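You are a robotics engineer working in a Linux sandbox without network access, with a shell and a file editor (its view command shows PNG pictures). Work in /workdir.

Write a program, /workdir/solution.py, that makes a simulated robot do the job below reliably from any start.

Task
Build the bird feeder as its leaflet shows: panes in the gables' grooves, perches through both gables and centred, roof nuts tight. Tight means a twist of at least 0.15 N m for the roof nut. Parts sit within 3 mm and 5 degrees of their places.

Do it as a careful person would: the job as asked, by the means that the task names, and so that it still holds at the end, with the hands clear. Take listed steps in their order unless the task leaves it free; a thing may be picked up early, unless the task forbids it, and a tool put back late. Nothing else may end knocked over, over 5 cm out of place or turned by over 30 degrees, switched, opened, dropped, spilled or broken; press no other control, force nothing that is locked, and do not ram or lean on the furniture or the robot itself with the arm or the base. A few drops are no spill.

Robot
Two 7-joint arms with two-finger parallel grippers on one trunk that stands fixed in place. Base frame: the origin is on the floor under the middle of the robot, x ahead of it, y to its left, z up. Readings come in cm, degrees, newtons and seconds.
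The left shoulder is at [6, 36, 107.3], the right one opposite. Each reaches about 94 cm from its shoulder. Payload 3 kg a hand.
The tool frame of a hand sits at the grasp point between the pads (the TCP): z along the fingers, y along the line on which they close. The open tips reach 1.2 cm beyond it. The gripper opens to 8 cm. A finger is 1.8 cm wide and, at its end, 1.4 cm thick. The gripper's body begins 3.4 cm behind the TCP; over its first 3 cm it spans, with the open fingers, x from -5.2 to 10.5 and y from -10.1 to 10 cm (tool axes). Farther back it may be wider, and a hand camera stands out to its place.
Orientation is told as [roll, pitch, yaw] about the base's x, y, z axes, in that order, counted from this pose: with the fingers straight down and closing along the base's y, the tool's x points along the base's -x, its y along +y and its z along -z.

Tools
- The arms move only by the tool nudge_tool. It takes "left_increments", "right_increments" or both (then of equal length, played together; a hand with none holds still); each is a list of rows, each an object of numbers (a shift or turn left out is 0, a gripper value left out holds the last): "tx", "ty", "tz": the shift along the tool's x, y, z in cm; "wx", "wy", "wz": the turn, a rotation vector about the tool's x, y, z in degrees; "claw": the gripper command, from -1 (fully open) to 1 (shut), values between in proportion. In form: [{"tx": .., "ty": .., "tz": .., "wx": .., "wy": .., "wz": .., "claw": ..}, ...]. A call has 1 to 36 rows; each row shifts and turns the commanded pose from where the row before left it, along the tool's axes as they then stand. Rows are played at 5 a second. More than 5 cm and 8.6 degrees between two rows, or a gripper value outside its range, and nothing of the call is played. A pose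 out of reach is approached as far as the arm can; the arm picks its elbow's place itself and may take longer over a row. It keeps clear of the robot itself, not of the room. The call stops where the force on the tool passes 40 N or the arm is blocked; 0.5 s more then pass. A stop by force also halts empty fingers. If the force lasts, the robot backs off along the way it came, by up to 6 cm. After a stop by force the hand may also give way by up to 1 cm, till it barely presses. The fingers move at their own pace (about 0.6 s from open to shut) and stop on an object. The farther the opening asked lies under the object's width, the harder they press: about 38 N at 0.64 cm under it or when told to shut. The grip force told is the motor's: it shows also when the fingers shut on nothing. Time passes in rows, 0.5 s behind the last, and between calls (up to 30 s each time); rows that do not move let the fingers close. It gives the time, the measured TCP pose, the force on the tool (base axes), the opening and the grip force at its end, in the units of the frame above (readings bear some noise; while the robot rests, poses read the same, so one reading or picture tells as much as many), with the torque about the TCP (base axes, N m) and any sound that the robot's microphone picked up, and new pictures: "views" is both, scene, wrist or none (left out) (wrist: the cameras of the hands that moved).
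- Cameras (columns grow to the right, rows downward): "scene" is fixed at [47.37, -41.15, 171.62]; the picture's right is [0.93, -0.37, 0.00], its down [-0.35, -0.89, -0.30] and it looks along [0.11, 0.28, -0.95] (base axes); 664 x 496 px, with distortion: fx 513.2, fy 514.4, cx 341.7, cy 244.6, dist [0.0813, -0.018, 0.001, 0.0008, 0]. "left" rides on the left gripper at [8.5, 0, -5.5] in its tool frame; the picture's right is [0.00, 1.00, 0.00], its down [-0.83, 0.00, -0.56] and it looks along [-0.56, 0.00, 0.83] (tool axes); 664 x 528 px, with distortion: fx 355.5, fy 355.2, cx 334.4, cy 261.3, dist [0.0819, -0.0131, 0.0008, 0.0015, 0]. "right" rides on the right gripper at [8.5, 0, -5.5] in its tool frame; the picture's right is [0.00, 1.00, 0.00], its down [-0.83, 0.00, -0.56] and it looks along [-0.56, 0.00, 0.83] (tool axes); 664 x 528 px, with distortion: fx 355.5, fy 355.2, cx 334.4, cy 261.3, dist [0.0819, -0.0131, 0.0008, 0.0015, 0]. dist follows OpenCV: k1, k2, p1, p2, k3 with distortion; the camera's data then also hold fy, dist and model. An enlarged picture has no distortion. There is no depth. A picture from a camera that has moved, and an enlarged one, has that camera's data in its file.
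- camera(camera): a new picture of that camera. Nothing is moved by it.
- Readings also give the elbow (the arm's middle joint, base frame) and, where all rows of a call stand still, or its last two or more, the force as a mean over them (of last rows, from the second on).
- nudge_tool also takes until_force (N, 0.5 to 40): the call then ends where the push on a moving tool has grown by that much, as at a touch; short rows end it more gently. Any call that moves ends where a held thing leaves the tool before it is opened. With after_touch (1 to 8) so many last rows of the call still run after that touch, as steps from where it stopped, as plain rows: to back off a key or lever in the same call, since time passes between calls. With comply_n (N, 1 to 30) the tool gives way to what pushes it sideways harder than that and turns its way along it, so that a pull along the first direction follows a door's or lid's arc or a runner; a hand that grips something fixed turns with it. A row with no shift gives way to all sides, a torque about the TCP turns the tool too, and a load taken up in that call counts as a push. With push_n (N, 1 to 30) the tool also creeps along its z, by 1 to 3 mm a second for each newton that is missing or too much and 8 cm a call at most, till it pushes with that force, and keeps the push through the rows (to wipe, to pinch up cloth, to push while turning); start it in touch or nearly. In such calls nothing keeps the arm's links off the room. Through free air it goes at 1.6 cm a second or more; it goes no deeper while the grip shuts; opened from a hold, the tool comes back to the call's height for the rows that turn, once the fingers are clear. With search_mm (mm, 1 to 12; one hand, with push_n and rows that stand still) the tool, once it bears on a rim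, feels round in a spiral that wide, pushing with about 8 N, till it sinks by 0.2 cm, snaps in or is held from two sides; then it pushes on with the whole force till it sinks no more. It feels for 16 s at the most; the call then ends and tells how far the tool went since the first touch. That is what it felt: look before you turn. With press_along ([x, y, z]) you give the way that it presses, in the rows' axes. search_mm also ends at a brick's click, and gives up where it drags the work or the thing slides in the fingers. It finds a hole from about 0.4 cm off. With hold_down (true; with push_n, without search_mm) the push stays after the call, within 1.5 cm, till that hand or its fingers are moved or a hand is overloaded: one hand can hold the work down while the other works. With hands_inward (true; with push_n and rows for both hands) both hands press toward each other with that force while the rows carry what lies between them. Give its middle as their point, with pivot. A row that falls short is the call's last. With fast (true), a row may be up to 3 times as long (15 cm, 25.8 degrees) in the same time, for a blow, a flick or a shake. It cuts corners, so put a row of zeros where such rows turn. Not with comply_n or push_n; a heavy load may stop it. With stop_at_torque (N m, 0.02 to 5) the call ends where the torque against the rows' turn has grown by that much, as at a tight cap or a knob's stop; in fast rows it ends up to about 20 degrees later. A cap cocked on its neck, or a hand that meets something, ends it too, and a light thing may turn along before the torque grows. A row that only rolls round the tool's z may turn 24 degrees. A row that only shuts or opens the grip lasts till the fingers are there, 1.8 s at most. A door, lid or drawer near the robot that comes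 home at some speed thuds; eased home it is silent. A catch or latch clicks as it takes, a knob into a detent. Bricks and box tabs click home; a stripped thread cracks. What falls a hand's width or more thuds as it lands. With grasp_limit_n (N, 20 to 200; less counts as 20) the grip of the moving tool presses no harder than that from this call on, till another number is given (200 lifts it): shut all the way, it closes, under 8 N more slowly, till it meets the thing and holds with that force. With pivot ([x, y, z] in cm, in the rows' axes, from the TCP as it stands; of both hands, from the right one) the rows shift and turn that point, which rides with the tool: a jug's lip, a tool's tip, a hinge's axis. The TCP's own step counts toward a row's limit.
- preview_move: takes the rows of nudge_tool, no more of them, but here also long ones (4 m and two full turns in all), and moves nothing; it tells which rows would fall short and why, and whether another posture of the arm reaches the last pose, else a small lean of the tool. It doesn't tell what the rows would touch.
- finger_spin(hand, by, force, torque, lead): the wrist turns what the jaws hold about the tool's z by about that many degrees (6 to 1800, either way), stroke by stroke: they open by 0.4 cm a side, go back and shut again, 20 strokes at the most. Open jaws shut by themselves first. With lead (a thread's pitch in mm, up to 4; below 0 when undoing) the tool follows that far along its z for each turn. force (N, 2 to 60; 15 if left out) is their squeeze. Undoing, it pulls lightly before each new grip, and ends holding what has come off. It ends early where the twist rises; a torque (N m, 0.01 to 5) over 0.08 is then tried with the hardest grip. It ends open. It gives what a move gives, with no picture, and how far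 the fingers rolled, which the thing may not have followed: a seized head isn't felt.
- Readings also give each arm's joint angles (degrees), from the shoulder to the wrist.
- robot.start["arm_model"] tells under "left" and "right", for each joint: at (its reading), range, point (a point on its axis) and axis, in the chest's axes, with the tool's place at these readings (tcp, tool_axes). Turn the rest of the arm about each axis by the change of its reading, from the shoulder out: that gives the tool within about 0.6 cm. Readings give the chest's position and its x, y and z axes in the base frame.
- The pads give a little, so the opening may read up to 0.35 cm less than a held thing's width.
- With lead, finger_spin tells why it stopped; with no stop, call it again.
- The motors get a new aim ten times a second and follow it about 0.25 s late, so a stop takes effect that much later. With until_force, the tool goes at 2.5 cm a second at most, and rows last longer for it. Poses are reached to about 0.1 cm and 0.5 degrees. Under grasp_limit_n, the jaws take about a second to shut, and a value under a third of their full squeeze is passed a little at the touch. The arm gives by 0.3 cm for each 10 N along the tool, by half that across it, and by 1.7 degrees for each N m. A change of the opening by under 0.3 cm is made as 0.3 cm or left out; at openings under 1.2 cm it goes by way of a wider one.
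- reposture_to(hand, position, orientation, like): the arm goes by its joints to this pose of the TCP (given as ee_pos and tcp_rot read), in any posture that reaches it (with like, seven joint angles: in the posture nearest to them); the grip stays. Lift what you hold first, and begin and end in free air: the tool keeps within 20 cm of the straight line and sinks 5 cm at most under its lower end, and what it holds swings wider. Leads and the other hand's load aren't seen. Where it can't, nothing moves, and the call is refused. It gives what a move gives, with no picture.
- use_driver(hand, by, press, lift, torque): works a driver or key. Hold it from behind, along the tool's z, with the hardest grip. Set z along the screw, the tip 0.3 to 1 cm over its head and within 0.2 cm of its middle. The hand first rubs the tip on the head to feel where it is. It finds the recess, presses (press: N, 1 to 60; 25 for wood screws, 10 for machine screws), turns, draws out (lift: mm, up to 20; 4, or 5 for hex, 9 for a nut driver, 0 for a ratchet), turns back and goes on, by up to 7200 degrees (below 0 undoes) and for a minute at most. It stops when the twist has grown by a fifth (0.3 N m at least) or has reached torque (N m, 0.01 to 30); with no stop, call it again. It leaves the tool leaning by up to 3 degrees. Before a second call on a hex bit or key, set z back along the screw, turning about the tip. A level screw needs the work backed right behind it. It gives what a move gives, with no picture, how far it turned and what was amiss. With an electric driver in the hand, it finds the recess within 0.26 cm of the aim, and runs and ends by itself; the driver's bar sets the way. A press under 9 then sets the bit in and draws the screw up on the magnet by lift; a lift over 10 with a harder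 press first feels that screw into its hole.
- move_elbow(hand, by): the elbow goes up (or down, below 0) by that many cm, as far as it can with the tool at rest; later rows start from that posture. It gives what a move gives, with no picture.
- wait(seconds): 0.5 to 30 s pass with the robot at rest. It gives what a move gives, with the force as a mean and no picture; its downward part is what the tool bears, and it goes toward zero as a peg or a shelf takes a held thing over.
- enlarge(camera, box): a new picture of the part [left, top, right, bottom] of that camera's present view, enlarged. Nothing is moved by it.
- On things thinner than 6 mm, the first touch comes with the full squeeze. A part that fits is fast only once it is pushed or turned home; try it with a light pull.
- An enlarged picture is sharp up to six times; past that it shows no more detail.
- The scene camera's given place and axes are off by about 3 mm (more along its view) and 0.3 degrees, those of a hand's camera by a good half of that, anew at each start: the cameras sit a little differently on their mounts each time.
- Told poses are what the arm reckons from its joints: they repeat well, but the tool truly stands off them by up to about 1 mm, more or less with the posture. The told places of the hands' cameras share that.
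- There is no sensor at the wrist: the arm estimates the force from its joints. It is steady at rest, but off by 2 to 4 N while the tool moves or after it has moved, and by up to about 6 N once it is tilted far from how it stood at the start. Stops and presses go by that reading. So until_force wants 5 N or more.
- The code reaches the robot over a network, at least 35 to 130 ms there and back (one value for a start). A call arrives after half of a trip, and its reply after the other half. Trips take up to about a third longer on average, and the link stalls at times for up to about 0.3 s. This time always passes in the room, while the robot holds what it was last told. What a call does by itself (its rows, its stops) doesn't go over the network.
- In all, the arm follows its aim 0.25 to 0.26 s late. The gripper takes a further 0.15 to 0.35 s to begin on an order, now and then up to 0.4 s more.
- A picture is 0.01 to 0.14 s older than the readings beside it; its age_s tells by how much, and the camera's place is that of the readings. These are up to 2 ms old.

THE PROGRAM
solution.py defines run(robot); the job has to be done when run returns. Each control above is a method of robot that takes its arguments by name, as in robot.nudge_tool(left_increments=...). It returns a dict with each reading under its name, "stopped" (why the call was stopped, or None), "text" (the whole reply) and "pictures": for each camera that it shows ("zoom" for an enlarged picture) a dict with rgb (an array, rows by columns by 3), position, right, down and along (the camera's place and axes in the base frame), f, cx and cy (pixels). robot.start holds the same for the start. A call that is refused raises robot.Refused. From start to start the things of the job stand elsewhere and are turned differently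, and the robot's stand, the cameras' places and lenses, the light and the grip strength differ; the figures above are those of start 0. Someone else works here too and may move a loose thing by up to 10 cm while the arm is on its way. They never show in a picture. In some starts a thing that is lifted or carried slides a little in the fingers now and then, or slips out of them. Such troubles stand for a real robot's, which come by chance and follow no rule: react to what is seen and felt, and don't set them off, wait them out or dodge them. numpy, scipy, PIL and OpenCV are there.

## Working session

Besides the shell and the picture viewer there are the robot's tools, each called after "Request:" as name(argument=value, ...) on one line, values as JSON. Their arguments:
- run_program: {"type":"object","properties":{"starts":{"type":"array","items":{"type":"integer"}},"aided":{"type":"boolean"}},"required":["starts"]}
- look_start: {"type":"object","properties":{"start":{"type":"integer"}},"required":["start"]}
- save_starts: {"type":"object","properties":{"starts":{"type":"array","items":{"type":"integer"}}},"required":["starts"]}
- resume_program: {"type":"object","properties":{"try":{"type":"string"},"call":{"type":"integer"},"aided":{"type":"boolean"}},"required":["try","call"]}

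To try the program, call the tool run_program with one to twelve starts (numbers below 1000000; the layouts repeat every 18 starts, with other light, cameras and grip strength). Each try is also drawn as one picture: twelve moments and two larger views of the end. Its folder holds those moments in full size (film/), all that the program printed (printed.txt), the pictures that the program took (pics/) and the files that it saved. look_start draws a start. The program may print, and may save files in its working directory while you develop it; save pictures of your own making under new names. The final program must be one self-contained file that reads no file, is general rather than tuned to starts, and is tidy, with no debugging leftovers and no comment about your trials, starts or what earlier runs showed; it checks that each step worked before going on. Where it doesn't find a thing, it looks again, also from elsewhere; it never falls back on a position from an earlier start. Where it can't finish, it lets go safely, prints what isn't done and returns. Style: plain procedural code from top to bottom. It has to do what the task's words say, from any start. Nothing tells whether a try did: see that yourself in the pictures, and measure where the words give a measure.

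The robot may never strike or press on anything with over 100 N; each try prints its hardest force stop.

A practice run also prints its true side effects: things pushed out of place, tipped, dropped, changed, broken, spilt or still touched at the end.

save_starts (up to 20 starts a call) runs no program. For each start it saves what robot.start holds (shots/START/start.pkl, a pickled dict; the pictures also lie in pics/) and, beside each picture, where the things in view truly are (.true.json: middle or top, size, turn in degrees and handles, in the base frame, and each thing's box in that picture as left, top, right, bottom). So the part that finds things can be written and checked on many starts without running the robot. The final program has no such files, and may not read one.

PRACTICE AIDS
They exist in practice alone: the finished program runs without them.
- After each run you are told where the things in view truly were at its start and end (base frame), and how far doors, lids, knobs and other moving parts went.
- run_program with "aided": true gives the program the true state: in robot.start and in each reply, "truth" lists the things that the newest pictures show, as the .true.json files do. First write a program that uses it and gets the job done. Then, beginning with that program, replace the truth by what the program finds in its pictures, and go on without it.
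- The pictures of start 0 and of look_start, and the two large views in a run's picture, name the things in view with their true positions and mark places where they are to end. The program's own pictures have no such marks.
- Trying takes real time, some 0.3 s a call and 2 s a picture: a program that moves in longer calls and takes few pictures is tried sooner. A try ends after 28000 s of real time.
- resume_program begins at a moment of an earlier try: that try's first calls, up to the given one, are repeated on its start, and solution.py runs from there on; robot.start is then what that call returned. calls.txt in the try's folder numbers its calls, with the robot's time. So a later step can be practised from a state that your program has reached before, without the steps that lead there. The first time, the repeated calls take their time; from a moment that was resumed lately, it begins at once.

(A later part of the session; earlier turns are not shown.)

```bash
cd /workdir && cat p/tail.py mk.py ed.py off.py t13.py x6.py; ls; ls runs
```

```text
# ======== development only ========
import sys as _sys, pickle as _pk, time as _time, traceback as _tb
np.set_printoptions(precision=2, suppress=True, linewidth=220)
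_N = {'fit': 0, 'call': 0}
_BRIEF = []
import builtins as _bi
def print(*a, **k):
    line = ' '.join(map(str, a))
    if any(w in line for w in ('!', 'FIND', 'EXC', 'trying', 'giving', 'tight', 'cpu', 'not done', 'Not done')) and len(line) < 600: _bi.print(line[:200])
    with open('log.txt', 'a') as f: f.write(line + '\n')
def _t(): return f"[{STATE['reading']['t']:.0f}s c{_N['call']}]"
def _p(T): return f"{T[:3,3]} {rotation_of(T)}"
def _wrap(name, after=None, before=None):
    f = globals()[name]
    def g(*a, **k):
        c = before(*a, **k) if before else None
        r = f(*a, **k)
        if after: after(r, c, *a, **k)
        return r
    globals()[name] = g
def _overlay(pic, names, poses, sways):
    im = np.zeros((528, 664, 3), np.uint8); h, w = pic['rgb'].shape[:2]; im[:h, :w] = pic['rgb'][:528, :664, ::-1]
    v = dict(pic, pose=pic['pose'] @ sways[pic['station']])
    for n in names:
        m = match_edges(v, n, poses, .08)
        if m:
            for u, ok in zip(project(v, m['edges'], inv(v['pose']) @ poses[n])[0], m['hit']):
                cv2.circle(im, (int(round(u[0])), int(round(u[1]))), 1, (0, 255, 0) if ok else (0, 0, 255), -1)
    return im
def _fit_after(r, c, pictures, bodies, start=None, reaches=None):
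    poses, found, sways = r; st = WORLD if start is None else start
    if start is not None and 'hue' in pictures[0] and _N.get('quiet', 1): return
    _N['fit'] += 1
    print(_t(), f"  fit{_N['fit']}", ' | '.join(f"{b[0][0]} q{found[b[0][0]]:.2f} d{_p(inv(b[1]) @ poses[b[0][0]] @ inv(st[b[0][0]]) @ b[1])}" for b in bodies),
          'sway', *[f"{np.linalg.norm(s[:3,3]):.2f}/{np.linalg.norm(rotation_of(s)):.2f}" for s in sways.values()])
    cv2.imwrite(f"fit{_N['fit']:03d}.jpg", np.hstack([_overlay(p, [n for b in bodies for n in b[0]], poses, sways) for p in pictures]))
    _pk.dump(([{k: v for k, v in p.items() if k not in ('smooth', 'hue', 'light')} for p in pictures], bodies, dict(st)), open(f"fit{_N['fit']:03d}.pkl", 'wb'))
def _call_after(r, c, control, **k):
    _N['call'] += 1
    _N['grip'] = max(_N.get('grip', 0), reading('left', 'grasp_force'), reading('right', 'grasp_force'))
    if 'truth' in r: _N['truth'] = r['truth']
    heard = [l for l in r['text'].split('\n') if 'heard' in l or 'short' in l or 'slip' in l]
    if k.get('stop_at_torque') and not heard:
        h = 'left' if 'left_increments' in k else 'right'
        _N['spin'] = _N.get('spin', '') + (('T' if r['stopped'] else '.') if k['stop_at_torque'] < 0.3 else ('S' if r['stopped'] else '-'))
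    elif (r.get('stopped') and not k.get('until_force')) or heard: print(_t(), '  !', str(r.get('stopped'))[:62], [h[-90:] for h in heard] or '', *[(reading(h, 'ee_pos'), reading(h, 'finger_gap'), HELD.get(h, '-')[0]) for h in HANDS if f'{h}_increments' in k])
def _mark(label):
    def b(*a, **k):
        print(_t(), label, *[x for x in a if isinstance(x, str)])
    return b
def _dump(tag):
    _pk.dump(dict(STATE={k: v for k, v in STATE.items() if k not in ('robot', 'reading', 'errand')}, MOUNT=MOUNT, TINT=TINT, GAPS=GAPS, LOST=LOST, BEFORE={k: {a: b for a, b in v.items() if a not in ('smooth', 'changed')} for k, v in BEFORE.items() if tag.startswith('slip')}, WORLD=WORLD, SEATED=SEATED, HELD=HELD, STORED=STORED, call=_N['call'], step=_N.get('step', tag)), open(f"state_{tag.replace(' ','')}.pkl", 'wb'))
_wrap('raise_elbow', lambda r, c, h: abs(c[2]) > 30 and print(_t(), '  elbow', h, np.round(c), np.round(reading(h, 'joint angles'))), lambda h: reading(h, 'joint angles'))
_wrap('choose_site', None, lambda: _dump('site'))
def _checkpoint(step, *a):
    a = a or (step.__name__,)
    print(_t(), '==', *a); _N['step'] = a[0]
    _N.setdefault('done', []).append(a[0])
    if _N['done'].count(a[0]) == 1: _dump(a[0])
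_wrap('fit', _fit_after); _wrap('call', _call_after)
def _find_after(r, c, g, pics):
    n = next(iter(g))
    if 1:
        print(_t(), 'FIND' if c is not None or not r or _N['call'] > 12 else 'first', n, None if c is None else c[:2, 3], '->', (WORLD[n][:2, 3], round(yaw_of(WORLD[n]))) if r else None)
        if c is not None or not r or _N['call'] > 12 or n == 'bar': _pk.dump(([{k: v for k, v in p.items() if k not in ('smooth', 'hue', 'light')} for p in pics], g, dict(WORLD), c, {k: v for k, v in STATE.items() if k not in ('robot', 'reading', 'errand')}), open(f"find{_N['call']}_{n.replace(' ', '')}.pkl", 'wb'))
_wrap('find', _find_after, lambda g, p: WORLD.get(next(iter(g))))
def _still_after(r, c, g, *a):
    if 'top' in STATE: _N.setdefault('shares', {}).setdefault(kind_of(next(iter(g))), []).append(round(float(r[0]), 2))
_wrap('try_pose', _still_after)
_wrap('likely_poses', lambda r, c, g, p: print(_t(), '  cand', next(iter(g)), [(round(float(k), 2), q[:2, 3]) for k, q in r]))
_travel = travel
def travel(hand, goal, *a, **k):
    try: _travel(hand, goal, *a, **k)
    finally:
        d = apart(tool(hand), goal)
        if d[0] > .6 or d[1] > 2.5: print(_t(), '  ! off goal', hand, goal[:3, 3], *map(np.round, lean_and_yaw(goal)), 'by', np.array(d), 'joints', np.round(reading(hand, 'joint angles')), 'pred', np.round(posture(hand, goal))); print(STATE['reading']['text'][:500].replace('\n', ' ').ljust(600))
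_wrap('choose_site', lambda r, c: print(_t(), 'site', _p(r)))
_wrap('calibrate', lambda r, c, h: print(_t(), 'mount', h, _p(MOUNT[h])))
_wrap('take', lambda r, c, n, ch: print(_t(), '  took', n, 'gap', reading(ch['hand'], 'finger_gap'), reading(ch['hand'], 'grasp_force')),
      lambda n, ch: print(_t(), 'take', n, ch['hand'], f"cost {ch['cost']:.1f}", 'grip', ch['grip'][:3, 3], 'lean/yaw', *[np.round(x) for x in lean_and_yaw(WORLD[n] @ ch['take'])], 'stretch/q7', np.round(posture(ch['hand'], WORLD[n] @ ch['take']), 1)[[0, 2]]))
_wrap('put_down', lambda r, c, h, p: print(_t(), '  put', _p(p)))
_wrap('slide_home', lambda r, c, h, s: print(_t(), f'  slid: left {r:.2f}', 'F', reading(h, 'force'), 'off', (inv(WORLD['floor'] @ s) @ WORLD[HELD[h][0]])[:3, 3], 'q', np.round(reading(h, 'joint angles')), f"pred {posture(h, tool(h))[2]:.0f}"))
_wrap('off_seat', lambda r, c, n: print(_t(), '  seat', n, _p(r)))
_wrap('do', None, _checkpoint)
_wrap('dragged', lambda r, c, *a: _N.update(spin=_N.get('spin', '') + ('D%d' % (c - yaw_of(WORLD['floor'])) if r else '')), lambda *a: yaw_of(WORLD['floor']))
_wrap('tighten', lambda r, c, n: print(_t(), '  tight', _N.pop('spin').lstrip('-'), _N.get('grip')))
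_run = run
def run(robot):
    t0 = _time.process_time()
    try:
        _run(robot) if not _RESUME else _resume(robot)
    except Exception:
        print('EXC', [f'{f.name}:{f.lineno}' for f in _tb.extract_tb(_sys.exc_info()[2]) if f.name != 'g'], repr(_sys.exc_info()[1]))
    print('shares', _N.get('shares'))
    print('cpu', round(_time.process_time() - t0), 'end', _t())
def _resume(robot):
    d = _pk.loads(_RESUME)
    STATE.update(d['STATE'], robot=robot, reading=dict(d['start'], **robot.start)); _N['call'] = d['call']
    robot.start.setdefault('pictures', {}).update(d['start']['pictures'])
    for k in ('MOUNT', 'WORLD', 'SEATED', 'HELD', 'STORED', 'TINT', 'GAPS', 'LOST', 'BEFORE'): globals()[k].update(d.get(k, {}))
    try: print('Not done', assemble(STEPS[STEPS.index(d['step']):] + LAST_CHECKS))
    finally: withdraw()
_RESUME = None
_DROP = {}
_play = play
def play(hand, poses, opening=None, **options):
    name = HELD.get(hand, (None,))[0]
    if name in _DROP and _sys._getframe(1).f_code.co_name == 'travel':
        k = max(1, min(int(_DROP.pop(name) * min(len(poses) - 6, 27)), len(poses) - 4)); rows = []
        for before, after in zip([tool(hand)] + poses, poses[:k + 3]):
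            step = inv(before) @ after
            rows.append(dict(zip(('tx', 'ty', 'tz', 'wx', 'wy', 'wz'), map(float, np.concatenate([step[:3, 3], rotation_of(step)])))))
        rows[k]['claw'] = max(-1, 1 - (reading(hand, 'finger_gap') + 1.2) / 4)
        call('nudge_tool', **{f'{hand}_increments': rows}); call('wait', seconds=0.5)
        print(_t(), '! DROP', name, 'row', k, 'of', len(poses), 'at', reading(hand, 'ee_pos'))
        set_opening(hand, 0)
        return True
    return _play(hand, poses, opening, **options)
def _slim(pics): return [{k: v for k, v in p.items() if k not in ('smooth', 'hue', 'light')} for p in pics]

def _recover_after(r, c):
    if set(LOST) - c: _dump(f"slip{_N['call']}")
_wrap('recover', _recover_after, lambda: set(LOST))
def _best_after(r, c, name, pictures, guesses):
    _N['fit'] += 1; pose, share = r; tag = f"best{_N['fit']:03d}"
    print(_t(), ' ', tag, name, f'share {share:.2f}', middle_of(name, pose)[:3, 3], 'z', pose[:3, 2], 'y', pose[:3, 1], f'low {lowest(name, pose):.2f}')
    cv2.imwrite(tag + '.jpg', np.hstack([_overlay(p, [name], {**WORLD, name: pose}, {p['station']: np.eye(4)}) for p in pictures]))
    _pk.dump((name, _slim(pictures), np.array(guesses), dict(WORLD), TINT), open(tag + '.pkl', 'wb'))
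_wrap('best_fit', _best_after)
_wrap('next_grip', lambda r, c, h: print(_t(), '  next grip', r['hand'], 'seat' in r, r['take'][:3, 3], r['take'][:3, 2], f"cost {r['cost']:.1f}"))
_wrap('meeting', lambda r, c, h, t: print(_t(), '  meeting', r[:3, 3], [(np.round(lean_and_yaw(p)[0]), round(lean_and_yaw(p)[1]), np.round(posture(x, p))) for x, p in ((h, r @ inv(HELD[h][1])), (OTHER[h], r @ t))]))
_wrap('look_at_held', lambda r, c, h: print(_t(), '  held off', np.array(r), 'gap', reading(h, 'finger_gap')))
_wrap('other_ways', lambda r, c, n: print(_t(), '  other ways', n, len(r), f'{_time.process_time() - c:.1f}s'), lambda n: _time.process_time())
import sys,glob,pickle
core=''.join(open(f).read() for f in sorted(glob.glob('/workdir/p/[0-9]*.py')))
open('/workdir/core.py','w').write(core)
out=core
if 'final' not in sys.argv:
    out+=open('/workdir/p/tail.py').read()
    for a in sys.argv[1:]:
        if a.endswith('.pkl'):
            d=pickle.load(open(a,'rb'));st=pickle.load(open('/workdir/shots/0/start.pkl','rb'))
            for p in st['pictures'].values(): p['rgb']=p['rgb'][...,:0]
            d['start']={k:st[k] for k in ('pictures','chest position')};out+=f'_RESUME = {pickle.dumps(d)!r}\n';print('resume at call',d['call'],d['step'])
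        elif a.endswith('.py'): out+=open(a).read()
open('/workdir/solution.py','w').write(out)
compile(out,'s','exec');print(len(core.split('\n')),'lines')
G,V,M,J,T=('p/10_geometry.py','p/20_vision.py','p/30_motion.py','p/40_job.py','p/tail.py')
def sub(path, old, new, count=1):
    s=open(path).read(); assert s.count(old)>=1, old; open(path,'w').write(s.replace(old,new,count))
def between(path, a, b, new):
    s=open(path).read(); i=s.index(a); j=s.index(b,i) if b else len(s); open(path,'w').write(s[:i]+new+s[j:])
# offline helper: load a state checkpoint into core
import pickle, numpy as np, importlib, core
from core import *
np.set_printoptions(precision=2, suppress=True, linewidth=200)
def load(path):
    d=pickle.load(open(path,'rb')); st=pickle.load(open('/workdir/shots/0/start.pkl','rb'))
    STATE.clear();STATE.update(d['STATE'],reading=st)
    for k in ('MOUNT','WORLD','SEATED','HELD','STORED','TINT','GAPS','LOST','BEFORE'):
        getattr(core,k).clear(); getattr(core,k).update(d.get(k,{}))
    return d
def load_fit(path):
    pics,bodies,start=pickle.load(open(path,'rb'))
    for p in pics: p['smooth']=cv2.GaussianBlur(p['rgb'].astype(np.float32),(0,0),0.9)
    return pics,bodies,start
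def load_drop(path):
    d=load(path)
    for k in ('before','after'):
        for p in d[k]: p['smooth']=cv2.GaussianBlur(p['rgb'].astype(np.float32),(0,0),0.9)
        d[k]=[with_colours(dict(p,hand=p['station'][0])) for p in d[k]]
    return d
import sys,time
from off import *
import core
for f in sys.argv[1:]:
    d=load_drop(f);name=d['name'];t=time.time()
    pics=[dict(a,changed=changes(a,b)) for a,b in zip(d['after'],d['before'])]
    pl=changed_places(name,pics)
    pose,share=best_fit(name,pics,improved(name,pics,any_way_up(name,pl)))
    WORLD[name]=at_rest(name,pose);map_clutter(pics)
    print(f,f'{share:.2f}',middle_of(name,pose)[:3,3],'y',pose[:3,1],f'{time.time()-t:.1f}s');t=time.time()
    u=usual_ways(name);ch=plan_seat(name,u);print('  usual',len(u),bool(ch),f'{time.time()-t:.1f}s');t=time.time()
    w=other_ways(name);print('  other',len(w),f'{time.time()-t:.1f}s')
    for x in w[:2]:
        P=WORLD[name]@x['take'];print('    ',x['hand'],f"{x['cost']:.1f}",x['width'],x['take'][:3,3],'skew',rotation_of(inv(x['grip'])@x['take']),'lean',lean_and_yaw(P)[0])
    if w and kind_of(name)!='nut':
        x=w[0];h=x['hand'];HELD[h]=name,inv(x['grip']);STATE['reading'][h+'_finger_gap']=x['width']
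        for i in range(4):
            t=time.time();c=next_grip(h);m=meeting(h,c['take'])
            print('     ->',c['hand'],'seat' in c,c['take'][:3,3],c['take'][:3,2],f"{c['cost']:.1f}",m[:3,3],[(np.round(lean_and_yaw(p)[0]),np.round(posture(k,p))) for k,p in ((h,m@HELD[h][1].__array__().copy()*0+m@inv(HELD[h][1])),(OTHER[h],m@c['take']))],f'{time.time()-t:.1f}s')
            if 'seat' in c: break
            HELD.clear();h=OTHER[h];HELD[h]=name,inv(c['grip']);STATE['reading'][h+'_finger_gap']=c['width']
def assemble(steps):
    rng = np.random.default_rng(int(WORLD['rack'][0, 3] * 100))
    steps = steps[:4] if steps[0] == 'fence 1' else steps[:8]
    before = overview(OVERVIEWS[0])
    for name in steps:
        _DROP[name] = rng.uniform(0.15, 1)
        world = dict(WORLD)
        try: fetch(name)
        except Trouble as t: print('!', t) if 'stopped' not in str(t) else None
        if name in _DROP: continue
        last = WORLD[name]; recover()
        after = overview(OVERVIEWS[0])
        old, truth = _N.get('old', []), STATE['robot'].camera(camera='scene').get('truth') ; _N['call'] += 1
        _pk.dump(dict(name=name, before=_slim(before), after=_slim(after), WORLD=dict(WORLD), last=last, truth=truth, was=world, SEATED=dict(SEATED), STORED=dict(STORED), MOUNT=dict(MOUNT), call=_N['call'],
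                 STATE={k: v for k, v in STATE.items() if k not in ('robot', 'reading', 'errand')}), open(f"drop_{name.replace(' ', '')}.pkl", 'wb'))
        before = after
    return []
def withdraw(): pass
core.py
e.py
ed.py
geo.py
geo2.py
lay.py
meas.py
mk.py
mont.py
off.py
p
pics
runs
shots
shots.py
solution.py
src
start0
t1.py
t10.py
t11.py
t12.py
t13.py
t2.py
t3.py
t4.py
t5.py
t6.py
t7.py
t8.py
t9.py
t_find.py
x1.py
x2.py
x3.py
x4.py
x5.py
x6.py
xh.py
xs.py
002_start4
003_start1
004_start1
005_start1
006_start1
007_start1
008_start18
008_start19
008_start20
008_start21
008_start22
008_start23
008_start24
008_start25
008_start26
009_start18
010_start19
011_start19
012_start19
013_start19
014_start19
015_start19
016_start19
017_start19
018_start19
019_start37
020_start37
021_start38
021_start39
021_start41
021_start42
022_start40
022_start47
022_start52
022_start53
023_start40
023_start47
023_start52
023_start53
024_start58
024_start65
024_start70
024_start71
025_start71
026_start71
027_start71
028_start71
029_start71
```

View /workdir/start0/pics/000_scene.png

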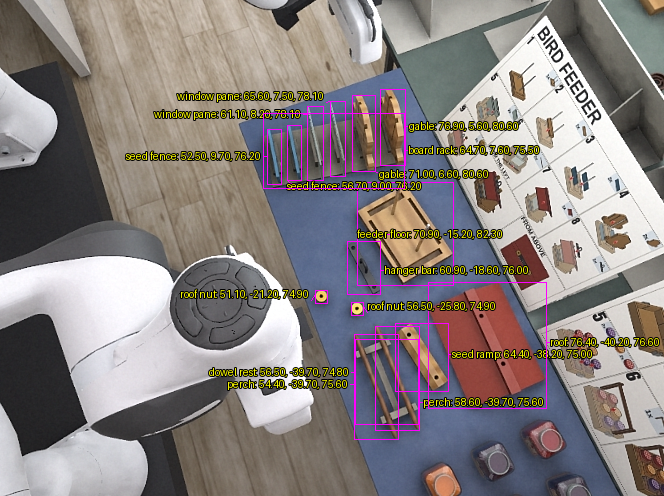

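```bash
cd /workdir && ls runs/027_start71 | head -30; ls runs/024_start71/state_*; ls runs/029_start71 runs/028_start71 | head -80; python mk.py
```

```text
calls.txt
film
film.png
fit001.jpg
fit001.pkl
fit002.jpg
fit002.pkl
fit003.jpg
fit003.pkl
fit004.jpg
fit004.pkl
fit005.jpg
fit005.pkl
fit006.jpg
fit006.pkl
fit007.jpg
fit007.pkl
fit008.jpg
fit008.pkl
fit009.jpg
fit009.pkl
fit010.jpg
fit010.pkl
fit011.jpg
fit011.pkl
fit012.jpg
fit012.pkl
fit013.jpg
fit013.pkl
fit014.jpg
runs/024_start71/state_bar.pkl
runs/024_start71/state_calibrate_both.pkl
runs/024_start71/state_fence1.pkl
runs/024_start71/state_fence2.pkl
runs/024_start71/state_gable1.pkl
runs/024_start71/state_gable2.pkl
runs/024_start71/state_nut1.pkl
runs/024_start71/state_pane1.pkl
runs/024_start71/state_pane2.pkl
runs/024_start71/state_perch1.pkl
runs/024_start71/state_perch2.pkl
runs/024_start71/state_ramp.pkl
runs/024_start71/state_roof.pkl
runs/024_start71/state_set_up_floor.pkl
runs/024_start71/state_site.pkl
runs/028_start71:
calls.txt
drop_fence1.pkl
drop_fence2.pkl
drop_gable1.pkl
drop_gable2.pkl
film
film.png
fit001.jpg
fit001.pkl
fit002.jpg
fit002.pkl
fit003.jpg
fit003.pkl
fit004.jpg
fit004.pkl
log.txt
pics
printed.txt
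solution.py

runs/029_start71:
calls.txt
drop_bar.pkl
drop_nut1.pkl
drop_pane1.pkl
drop_pane2.pkl
drop_perch1.pkl
drop_perch2.pkl
drop_roof.pkl
film
film.png
fit001.jpg
fit001.pkl
fit002.jpg
fit002.pkl
fit003.jpg
fit003.pkl
fit004.jpg
fit004.pkl
fit005.jpg
fit005.pkl
fit006.jpg
fit006.pkl
fit007.jpg
fit007.pkl
fit008.jpg
fit008.pkl
log.txt
pics
printed.txt
solution.py
1761 lines
```

Request:
run_program(starts=[88,80,82,72])

```text
start 88: the program ran to its end; ended at 1891 s after 844 calls; force stops 0; side effects: none; picture: runs/030_start88/film.png
truly, at the start (base frame, cm): feeder floor middle [84.1, -20.6, 82.3], turned -113.0 degrees; gable middle [80.9, 2.2, 80.6], turned -9.0 degrees; seed fence middle [62.4, 5.1, 76.2], turned -99.0 degrees; window pane middle [71.0, 3.7, 78.1], turned -99.0 degrees; perch middle [62.1, -47.2, 75.6], turned -85.0 degrees; gable middle [86.8, 1.3, 80.6], turned -9.0 degrees; seed fence middle [66.6, 4.4, 76.2], turned -99.0 degrees; window pane middle [75.5, 3.0, 78.1], turned -99.0 degrees; perch middle [66.3, -46.8, 75.6], turned -85.0 degrees; seed ramp middle [73.5, -44.1, 75.0], turned -68.0 degrees; roof middle [86.9, -42.1, 76.6], turned -90.0 degrees; hanger bar middle [63.0, -22.9, 76.0], turned -112.0 degrees; roof nut middle [72.5, -21.8, 74.9], turned -14.0 degrees; roof nut middle [71.8, -30.0, 74.9], turned -81.0 degrees; dowel rest middle [64.2, -47.0, 74.8], turned -85.0 degrees; apricot jam jar middle [68.5, -63.0, 77.3], turned -86.0 degrees
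truly, at the end (base frame, cm): feeder floor middle [68.1, -11.2, 82.3], turned -23.0 degrees; gable middle [74.3, -13.9, 80.8], turned -23.0 degrees; perch middle [70.7, -5.4, 77.7], turned -23.0 degrees; gable middle [61.8, -8.6, 80.8], turned 157.0 degrees; seed fence middle [66.2, -15.5, 76.4], turned 156.0 degrees; window pane middle [67.0, -13.7, 81.9], turned -23.0 degrees; perch middle [65.6, -17.2, 77.7], turned -24.0 degrees; seed ramp middle [68.1, -11.3, 77.0], turned -24.0 degrees; roof middle [68.1, -11.2, 86.1], turned 157.0 degrees; hanger bar middle [68.1, -11.2, 90.8], turned 157.0 degrees; roof nut middle [72.1, -13.0, 90.5], turned -115.0 degrees; roof nut middle [64.0, -9.5, 90.5], turned 84.0 degrees; dowel rest middle [64.2, -47.0, 74.8], turned -85.0 degrees; apricot jam jar middle [68.5, -63.0, 77.3], turned -86.0 degrees; strawberry jam jar middle [68.5, -71.7, 77.3], turned -96.0 degrees; jam lid middle [65.0, -79.0, 74.7], turned -50.0 degrees
[207s c71]   ! stopped in row 5 (right hand): the held thing left the tool; t  ([72.94, -42.88, 77.29], 2.21, 'ramp')
the ramp is not in the hand; trying again
[241s c83] FIND ramp [ 73.5  -44.17] -> (array([ 73.48, -44.24]), -68)
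[692s c254]   ! stopped in row 9 (left hand): the held thing left the tool; th  ([75.53, 2.85, 83.98], 0.0, 'pane 2')
the pane is not in the hand; trying again
[702s c259] FIND pane 2 [75.53  2.88] -> (array([75.57,  2.71]), 81)
[1383s c574]   tight T-.----D10 32.7
[1665s c748]   tight .------T-T-T-TD7 32.9
[1724s c786]   tight T-T-T-D4 32.9
the perch is 8 mm and 0 degrees off its place; trying again
the perch is 7 mm and 0 degrees off its place; trying again
cpu 268 end [1891s c844]

start 80: the program ran to its end; ended at 1810 s after 793 calls; force stops 0; side effects: none; picture: runs/030_start80/film.png
truly, at the start (base frame, cm): feeder floor middle [72.9, -8.3, 82.3], turned 91.0 degrees; gable middle [73.5, 10.9, 80.6], turned 1.0 degrees; seed fence middle [54.8, 10.4, 76.2], turned -89.0 degrees; window pane middle [63.5, 10.7, 78.1], turned -89.0 degrees; perch middle [51.9, -40.4, 75.6], turned -93.0 degrees; gable middle [79.5, 11.1, 80.6], turned 1.0 degrees; seed fence middle [59.0, 10.5, 76.2], turned -89.0 degrees; window pane middle [68.1, 10.8, 78.1], turned -89.0 degrees; perch middle [56.1, -40.6, 75.6], turned -93.0 degrees; seed ramp middle [64.0, -37.0, 75.0], turned -90.0 degrees; roof middle [74.9, -39.2, 76.6], turned -89.0 degrees; hanger bar middle [55.7, -19.5, 76.0], turned 64.0 degrees; roof nut middle [62.8, -4.1, 74.9], turned -151.0 degrees; roof nut middle [78.1, -22.7, 74.9], turned 28.0 degrees; dowel rest middle [54.0, -40.5, 74.8], turned -93.0 degrees; board rack middle [67.1, 10.8, 75.5], turned -89.0 degrees
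truly, at the end (base frame, cm): feeder floor middle [58.1, -14.7, 82.3], turned 159.0 degrees; gable middle [64.5, -17.1, 80.8], turned -21.0 degrees; seed fence middle [56.5, -19.0, 76.4], turned -21.0 degrees; window pane middle [59.1, -12.2, 81.9], turned -21.0 degrees; perch middle [60.5, -8.7, 77.7], turned -21.0 degrees; gable middle [51.8, -12.2, 80.8], turned 159.0 degrees; seed fence middle [59.8, -10.4, 76.4], turned -21.0 degrees; window pane middle [57.1, -17.0, 81.9], turned -21.0 degrees; perch middle [55.8, -20.6, 77.7], turned -21.0 degrees; seed ramp middle [58.2, -14.7, 77.0], turned -21.0 degrees; roof middle [58.1, -14.6, 86.1], turned -21.0 degrees; hanger bar middle [58.1, -14.6, 90.8], turned 159.0 degrees; roof nut middle [54.0, -13.1, 90.5], turned -146.0 degrees; roof nut middle [62.2, -16.3, 90.5], turned -146.0 degrees; apricot jam jar middle [58.5, -58.0, 77.3], turned -86.0 degrees; strawberry jam jar middle [58.5, -66.7, 77.3], turned -96.0 degrees
the ramp and the feeder are not where they should be; trying again
the ramp and the feeder are not where they should be; trying again
[1367s c555]   tight .----D7 39.7
[1647s c731]   tight .------T-T-T-T- 39.8
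[1695s c754]   tight .-D8 39.8
the perch is 2 mm and 0 degrees off its place; trying again
cpu 229 end [1810s c793]

start 82: the program ran to its end; ended at 1672 s after 771 calls; force stops 0; side effects: none; picture: runs/030_start82/film.png
truly, at the start (base frame, cm): feeder floor middle [76.8, -9.7, 82.3], turned -82.0 degrees; gable middle [72.8, 10.7, 80.6], turned -8.0 degrees; seed fence middle [54.3, 13.4, 76.2], turned -98.0 degrees; window pane middle [62.9, 12.2, 78.1], turned -98.0 degrees; perch middle [54.8, -37.9, 75.6], turned -110.0 degrees; gable middle [78.8, 9.9, 80.6], turned -8.0 degrees; seed fence middle [58.5, 12.8, 76.2], turned -98.0 degrees; window pane middle [67.5, 11.5, 78.1], turned -98.0 degrees; perch middle [58.7, -39.3, 75.6], turned -110.0 degrees; seed ramp middle [60.4, -19.0, 75.0], turned 88.0 degrees; roof middle [74.0, -32.0, 76.6], turned -82.0 degrees; hanger bar middle [54.5, -9.5, 76.0], turned -90.0 degrees; roof nut middle [66.6, -7.0, 74.9], turned -1.0 degrees; roof nut middle [55.2, -22.4, 74.9], turned -95.0 degrees; dowel rest middle [56.8, -38.6, 74.8], turned -110.0 degrees; board rack middle [66.6, 11.7, 75.5], turned -98.0 degrees
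truly, at the end (base frame, cm): feeder floor middle [58.2, -5.5, 82.3], turned -28.0 degrees; gable middle [52.2, -2.4, 80.8], turned 152.0 degrees; seed fence middle [60.3, -1.5, 76.4], turned -28.0 degrees; window pane middle [59.4, -3.3, 81.9], turned -28.0 degrees; perch middle [61.3, 0.1, 77.7], turned -28.0 degrees; gable middle [64.2, -8.7, 80.8], turned -28.0 degrees; seed fence middle [56.0, -9.6, 76.4], turned -28.0 degrees; window pane middle [56.9, -7.8, 81.9], turned -28.0 degrees; perch middle [55.2, -11.1, 77.7], turned -28.0 degrees; seed ramp middle [58.2, -5.5, 77.0], turned -28.0 degrees; roof middle [58.2, -5.6, 86.1], turned 153.0 degrees; hanger bar middle [58.2, -5.5, 90.8], turned -27.0 degrees; roof nut middle [54.3, -3.5, 90.5], turned 86.0 degrees; roof nut middle [62.1, -7.6, 90.5], turned -129.0 degrees; apricot jam jar middle [58.5, -53.0, 77.3], turned -86.0 degrees; strawberry jam jar middle [58.5, -61.7, 77.3], turned -96.0 degrees
[1304s c559]   tight .------T-.--D17 43.7
[1534s c701]   tight .-----D8 43.8
[1605s c748]   tight T-T-T-T- 43.8
cpu 224 end [1672s c771]

start 72: the program ran to its end; ended at 1722 s after 775 calls; force stops 0; side effects: none; picture: runs/030_start72/film.png
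truly, at the start (base frame, cm): feeder floor middle [70.9, -15.2, 82.3], turned -81.0 degrees; gable middle [71.0, 6.6, 80.6], turned -10.0 degrees; seed fence middle [52.5, 9.7, 76.2], turned -100.0 degrees; window pane middle [61.1, 8.2, 78.1], turned -100.0 degrees; perch middle [54.4, -39.7, 75.6], turned -90.0 degrees; gable middle [76.9, 5.6, 80.6], turned -10.0 degrees; seed fence middle [56.7, 9.0, 76.2], turned -100.0 degrees; window pane middle [65.6, 7.5, 78.1], turned -100.0 degrees; perch middle [58.6, -39.7, 75.6], turned -90.0 degrees; seed ramp middle [64.4, -38.2, 75.0], turned -80.0 degrees; roof middle [76.4, -40.2, 76.6], turned -91.0 degrees; hanger bar middle [60.9, -18.6, 76.0], turned -85.0 degrees; roof nut middle [51.1, -21.2, 74.9], turned 27.0 degrees; roof nut middle [56.5, -25.8, 74.9], turned 74.0 degrees; dowel rest middle [56.5, -39.7, 74.8], turned -90.0 degrees; board rack middle [64.7, 7.6, 75.5], turned -100.0 degrees
truly, at the end (base frame, cm): feeder floor middle [58.9, -10.1, 82.3], turned -47.0 degrees; gable middle [63.6, -15.0, 80.8], turned -47.0 degrees; seed fence middle [55.5, -13.3, 76.4], turned -47.0 degrees; window pane middle [60.8, -8.3, 81.9], turned -46.0 degrees; perch middle [63.6, -5.7, 77.7], turned -47.0 degrees; gable middle [54.3, -5.2, 80.8], turned 133.0 degrees; seed fence middle [62.2, -6.9, 76.4], turned -47.0 degrees; window pane middle [57.0, -11.9, 81.9], turned -47.0 degrees; perch middle [54.2, -14.5, 77.7], turned -47.0 degrees; seed ramp middle [58.9, -10.2, 77.0], turned 133.0 degrees; roof middle [58.9, -10.1, 86.1], turned -46.0 degrees; hanger bar middle [58.9, -10.1, 90.8], turned -46.0 degrees; roof nut middle [55.9, -6.9, 90.5], turned -2.0 degrees; roof nut middle [61.9, -13.3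, 90.5], turned 88.0 degrees; apricot jam jar middle [58.5, -58.0, 77.3], turned -86.0 degrees; strawberry jam jar middle [58.5, -66.7, 77.3], turned -96.0 degrees
[1381s c589]   tight .------T-T-.--D16 30.6
[1608s c730]   tight .------D10 30.8
[1656s c753]   tight T-D17 30.8
cpu 226 end [1722s c775]
```

View /workdir/runs/030_start88/film.png

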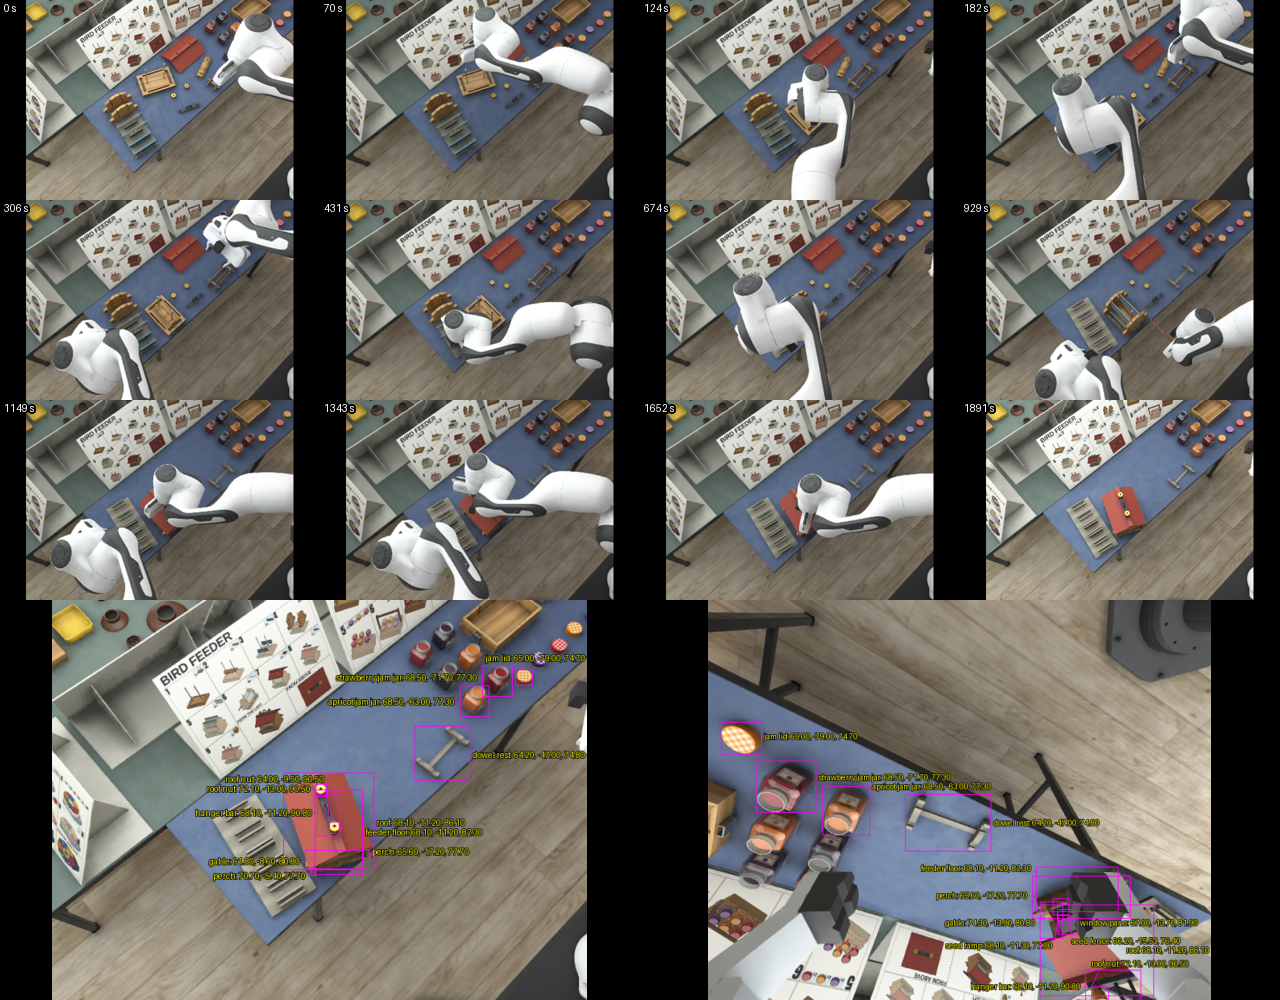

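```bash
cd /workdir; grep -n -B3 -A8 "not where they should" runs/030_start80/log.txt | cut -c1-260 | head -60; tail -30 runs/030_start88/log.txt | cut -c1-220
```

```text
39-[191s c63]   fit7 ramp q1.00 d[-0.06  0.1   0.04] [ 0.02  0.02 -0.04] sway 0.01/0.01
40-[204s c70]   took ramp gap 3.3 39.0
41-[214s c74]   fit8 ramp q0.35 d[ 0.   -0.02  0.11] [-0.27  0.31  0.06] | floor q0.95 d[-0.03  0.02  0.04] [-0.   -0.02 -0.03] sway 0.02/0.02 0.08/0.19
42:the ramp and the feeder are not where they should be; trying again
43-[245s c84]   fit9 ramp q0.37 d[ 0.02 -0.01  0.14] [-0.26 -0.07  0.3 ] | floor q0.97 d[-0.03  0.03  0.02] [-0.01 -0.01 -0.03] sway 0.02/0.02 0.08/0.17
44:the ramp and the feeder are not where they should be; trying again
45-[260s c87]   elbow left [ 68.  24. -53.  84.  22.  93.  14.] [25. 16.  1. 85.  5. 90. 25.]
46-[266s c90]   elbow right [-50.   7.  52. 101.  -5.  87.   4.] [ -5.   4.   5. 101.  -0.  87.   0.]
47-[282s c96]   fit10 ramp q0.45 d[0.   0.01 0.14] [-0.26 -0.03  0.25] | floor q0.97 d[-0.02  0.01  0.02] [ 0.   -0.02 -0.03] sway 0.01/0.02 0.07/0.18
48-[300s c101]   slid: left 4.70 F [1.5, -0.7, 0.9] off [-0.08  0.   11.5 ] q [   5.   20.   17.  121.   -9.   40. -152.] pred -159
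49-[305s c105]   fit11 ramp q0.55 d[ 0.02 -0.04 -0.06] [-0.56 -1.12 -0.41] | floor q0.96 d[ 0.03 -0.    0.02] [-0.01  0.    0.39] sway 0.02/0.02 0.08/0.17
50-[327s c110]   slid: left -0.08 F [-0.8, -1.4, 0.7] off [-0.   -0.03  6.72] q [   6.   26.   16.  122.  -12.   33. -150.] pred -159
51-[336s c115]   fit12 floor q0.96 d[ 0.01  0.05 -0.02] [-0.    0.04 -0.23] sway 0.04/0.12 0.04/0.13
52-[336s c115]   fit13 ramp q0.93 d[-0.    0.01  0.02] [-0.06 -0.01  0.02] | floor q0.96 d[-0.    0.04 -0.  ] [-0.    0.    0.01] sway 0.03/0.12 0.07/0.14
[1704s c768]   fit94 floor q0.00 d[ 0.01 -0.    0.  ] [-0.02 -0.   -0.39] sway 0.00/0.00
[1710s c774]   fit95 floor q0.00 d[ 0.04 -0.01 -0.  ] [-0.    0.01 -0.35] sway 0.01/0.00
[1712s c776]   fit96 floor q0.00 d[ 0.02 -0.03  0.  ] [-0.01  0.   -3.8 ] sway 0.00/0.00
[1718s c782]   fit97 floor q0.00 d[ 0.06 -0.05  0.02] [-0.    0.01 -0.21] sway 0.01/0.00
[1720s c784]   fit98 floor q0.00 d[ 0.07 -0.    0.02] [-0.01 -0.   -4.27] sway 0.01/0.01
[1724s c786]   tight T-T-T-D4 32.9
[1732s c790]   fit99 floor q0.77 d[ 0.06 -0.11 -0.03] [-0.12 -0.01 -0.27] sway 0.06/0.08 0.05/0.20
[1732s c790]   fit100 nut 1 q0.80 d[-0.02 -0.    0.  ] [ 0.19 -0.47 -0.  ] | floor q0.77 d[ 0.    0.01 -0.  ] [-0.01  0.    0.01] sway 0.06/0.08 0.04/0.20
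[1732s c790]   seat nut 1 [-0.03 -0.01  0.01] [ 0.2  -0.48 -0.01]
[1732s c790] == perch 1
[1742s c792]   elbow left [ 72.  27. -59.  84.  25.  94.  12.] [25. 16.  1. 85.  5. 90. 25.]
[1758s c799]   fit101 floor q0.80 d[-0.04  0.   -0.03] [-0.08 -0.02 -0.12] sway 0.05/0.18 0.05/0.09
[1758s c799]   fit102 perch 1 q0.70 d[0.8  0.01 0.01] [ 0.   -0.01  0.05] | floor q0.80 d[-0.    0.01 -0.  ] [-0.01 -0.   -0.03] sway 0.05/0.17 0.05/0.07
[1758s c799]   seat perch 1 [0.81 0.02 0.01] [-0.01 -0.    0.08]
the perch is 8 mm and 0 degrees off its place; trying again
[1807s c816]   fit103 floor q0.79 d[-0.06 -0.04 -0.02] [-0.1  -0.03 -0.22] sway 0.04/0.07 0.04/0.19
[1807s c816]   fit104 perch 1 q0.93 d[-0.7   0.    0.01] [-0.    0.11 -0.06] | floor q0.79 d[-0.01 -0.   -0.  ] [-0.01 -0.    0.  ] sway 0.04/0.06 0.03/0.18
[1807s c816]   seat perch 1 [-0.72 -0.    0.01] [-0.01  0.11 -0.06]
the perch is 7 mm and 0 degrees off its place; trying again
[1842s c827]   elbow left [-13.  22.  48.  85. -10.  90.  35.] [25. 17.  1. 85.  5. 90. 25.]
[1856s c834]   fit105 floor q0.85 d[-0.05  0.   -0.02] [-0.07 -0.02 -0.24] sway 0.03/0.15 0.04/0.05
[1856s c834]   fit106 perch 1 q0.90 d[-0.09 -0.    0.02] [-0.    0.14  0.23] | floor q0.85 d[ 0.   -0.01 -0.  ] [-0.01 -0.   -0.02] sway 0.04/0.15 0.04/0.07
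[1856s c834]   seat perch 1 [-0.09 -0.01  0.02] [-0.01  0.14  0.25]
[1856s c834] == perch 2
[1880s c842]   fit107 floor q0.86 d[-0.03 -0.02 -0.02] [-0.07 -0.01 -0.21] sway 0.03/0.14 0.05/0.06
[1880s c842]   fit108 perch 2 q0.91 d[-0.08  0.02 -0.01] [ 0.    0.03 -0.04] | floor q0.87 d[-0.01  0.03  0.  ] [-0.01 -0.   -0.01] sway 0.03/0.13 0.04/0.04
[1880s c842]   seat perch 2 [-0.09  0.05 -0.  ] [-0.01  0.02 -0.03]
The feeder is built.
shares {'rack': [0.93, 0.93, 0.93, 0.93, 0.93, 0.93, 0.94, 0.93, 0.91, 0.9, 0.9, 0.89, 0.85, 0.9, 0.91, 0.94, 0.91, 0.99, 0.98, 0.99, 0.98, 0.97, 0.98, 0.99, 0.99], 'rest': [0.76, 0.76, 0.76, 0.75, 0.76, 0.74, 0.74, 0.74
cpu 268 end [1891s c844]
```

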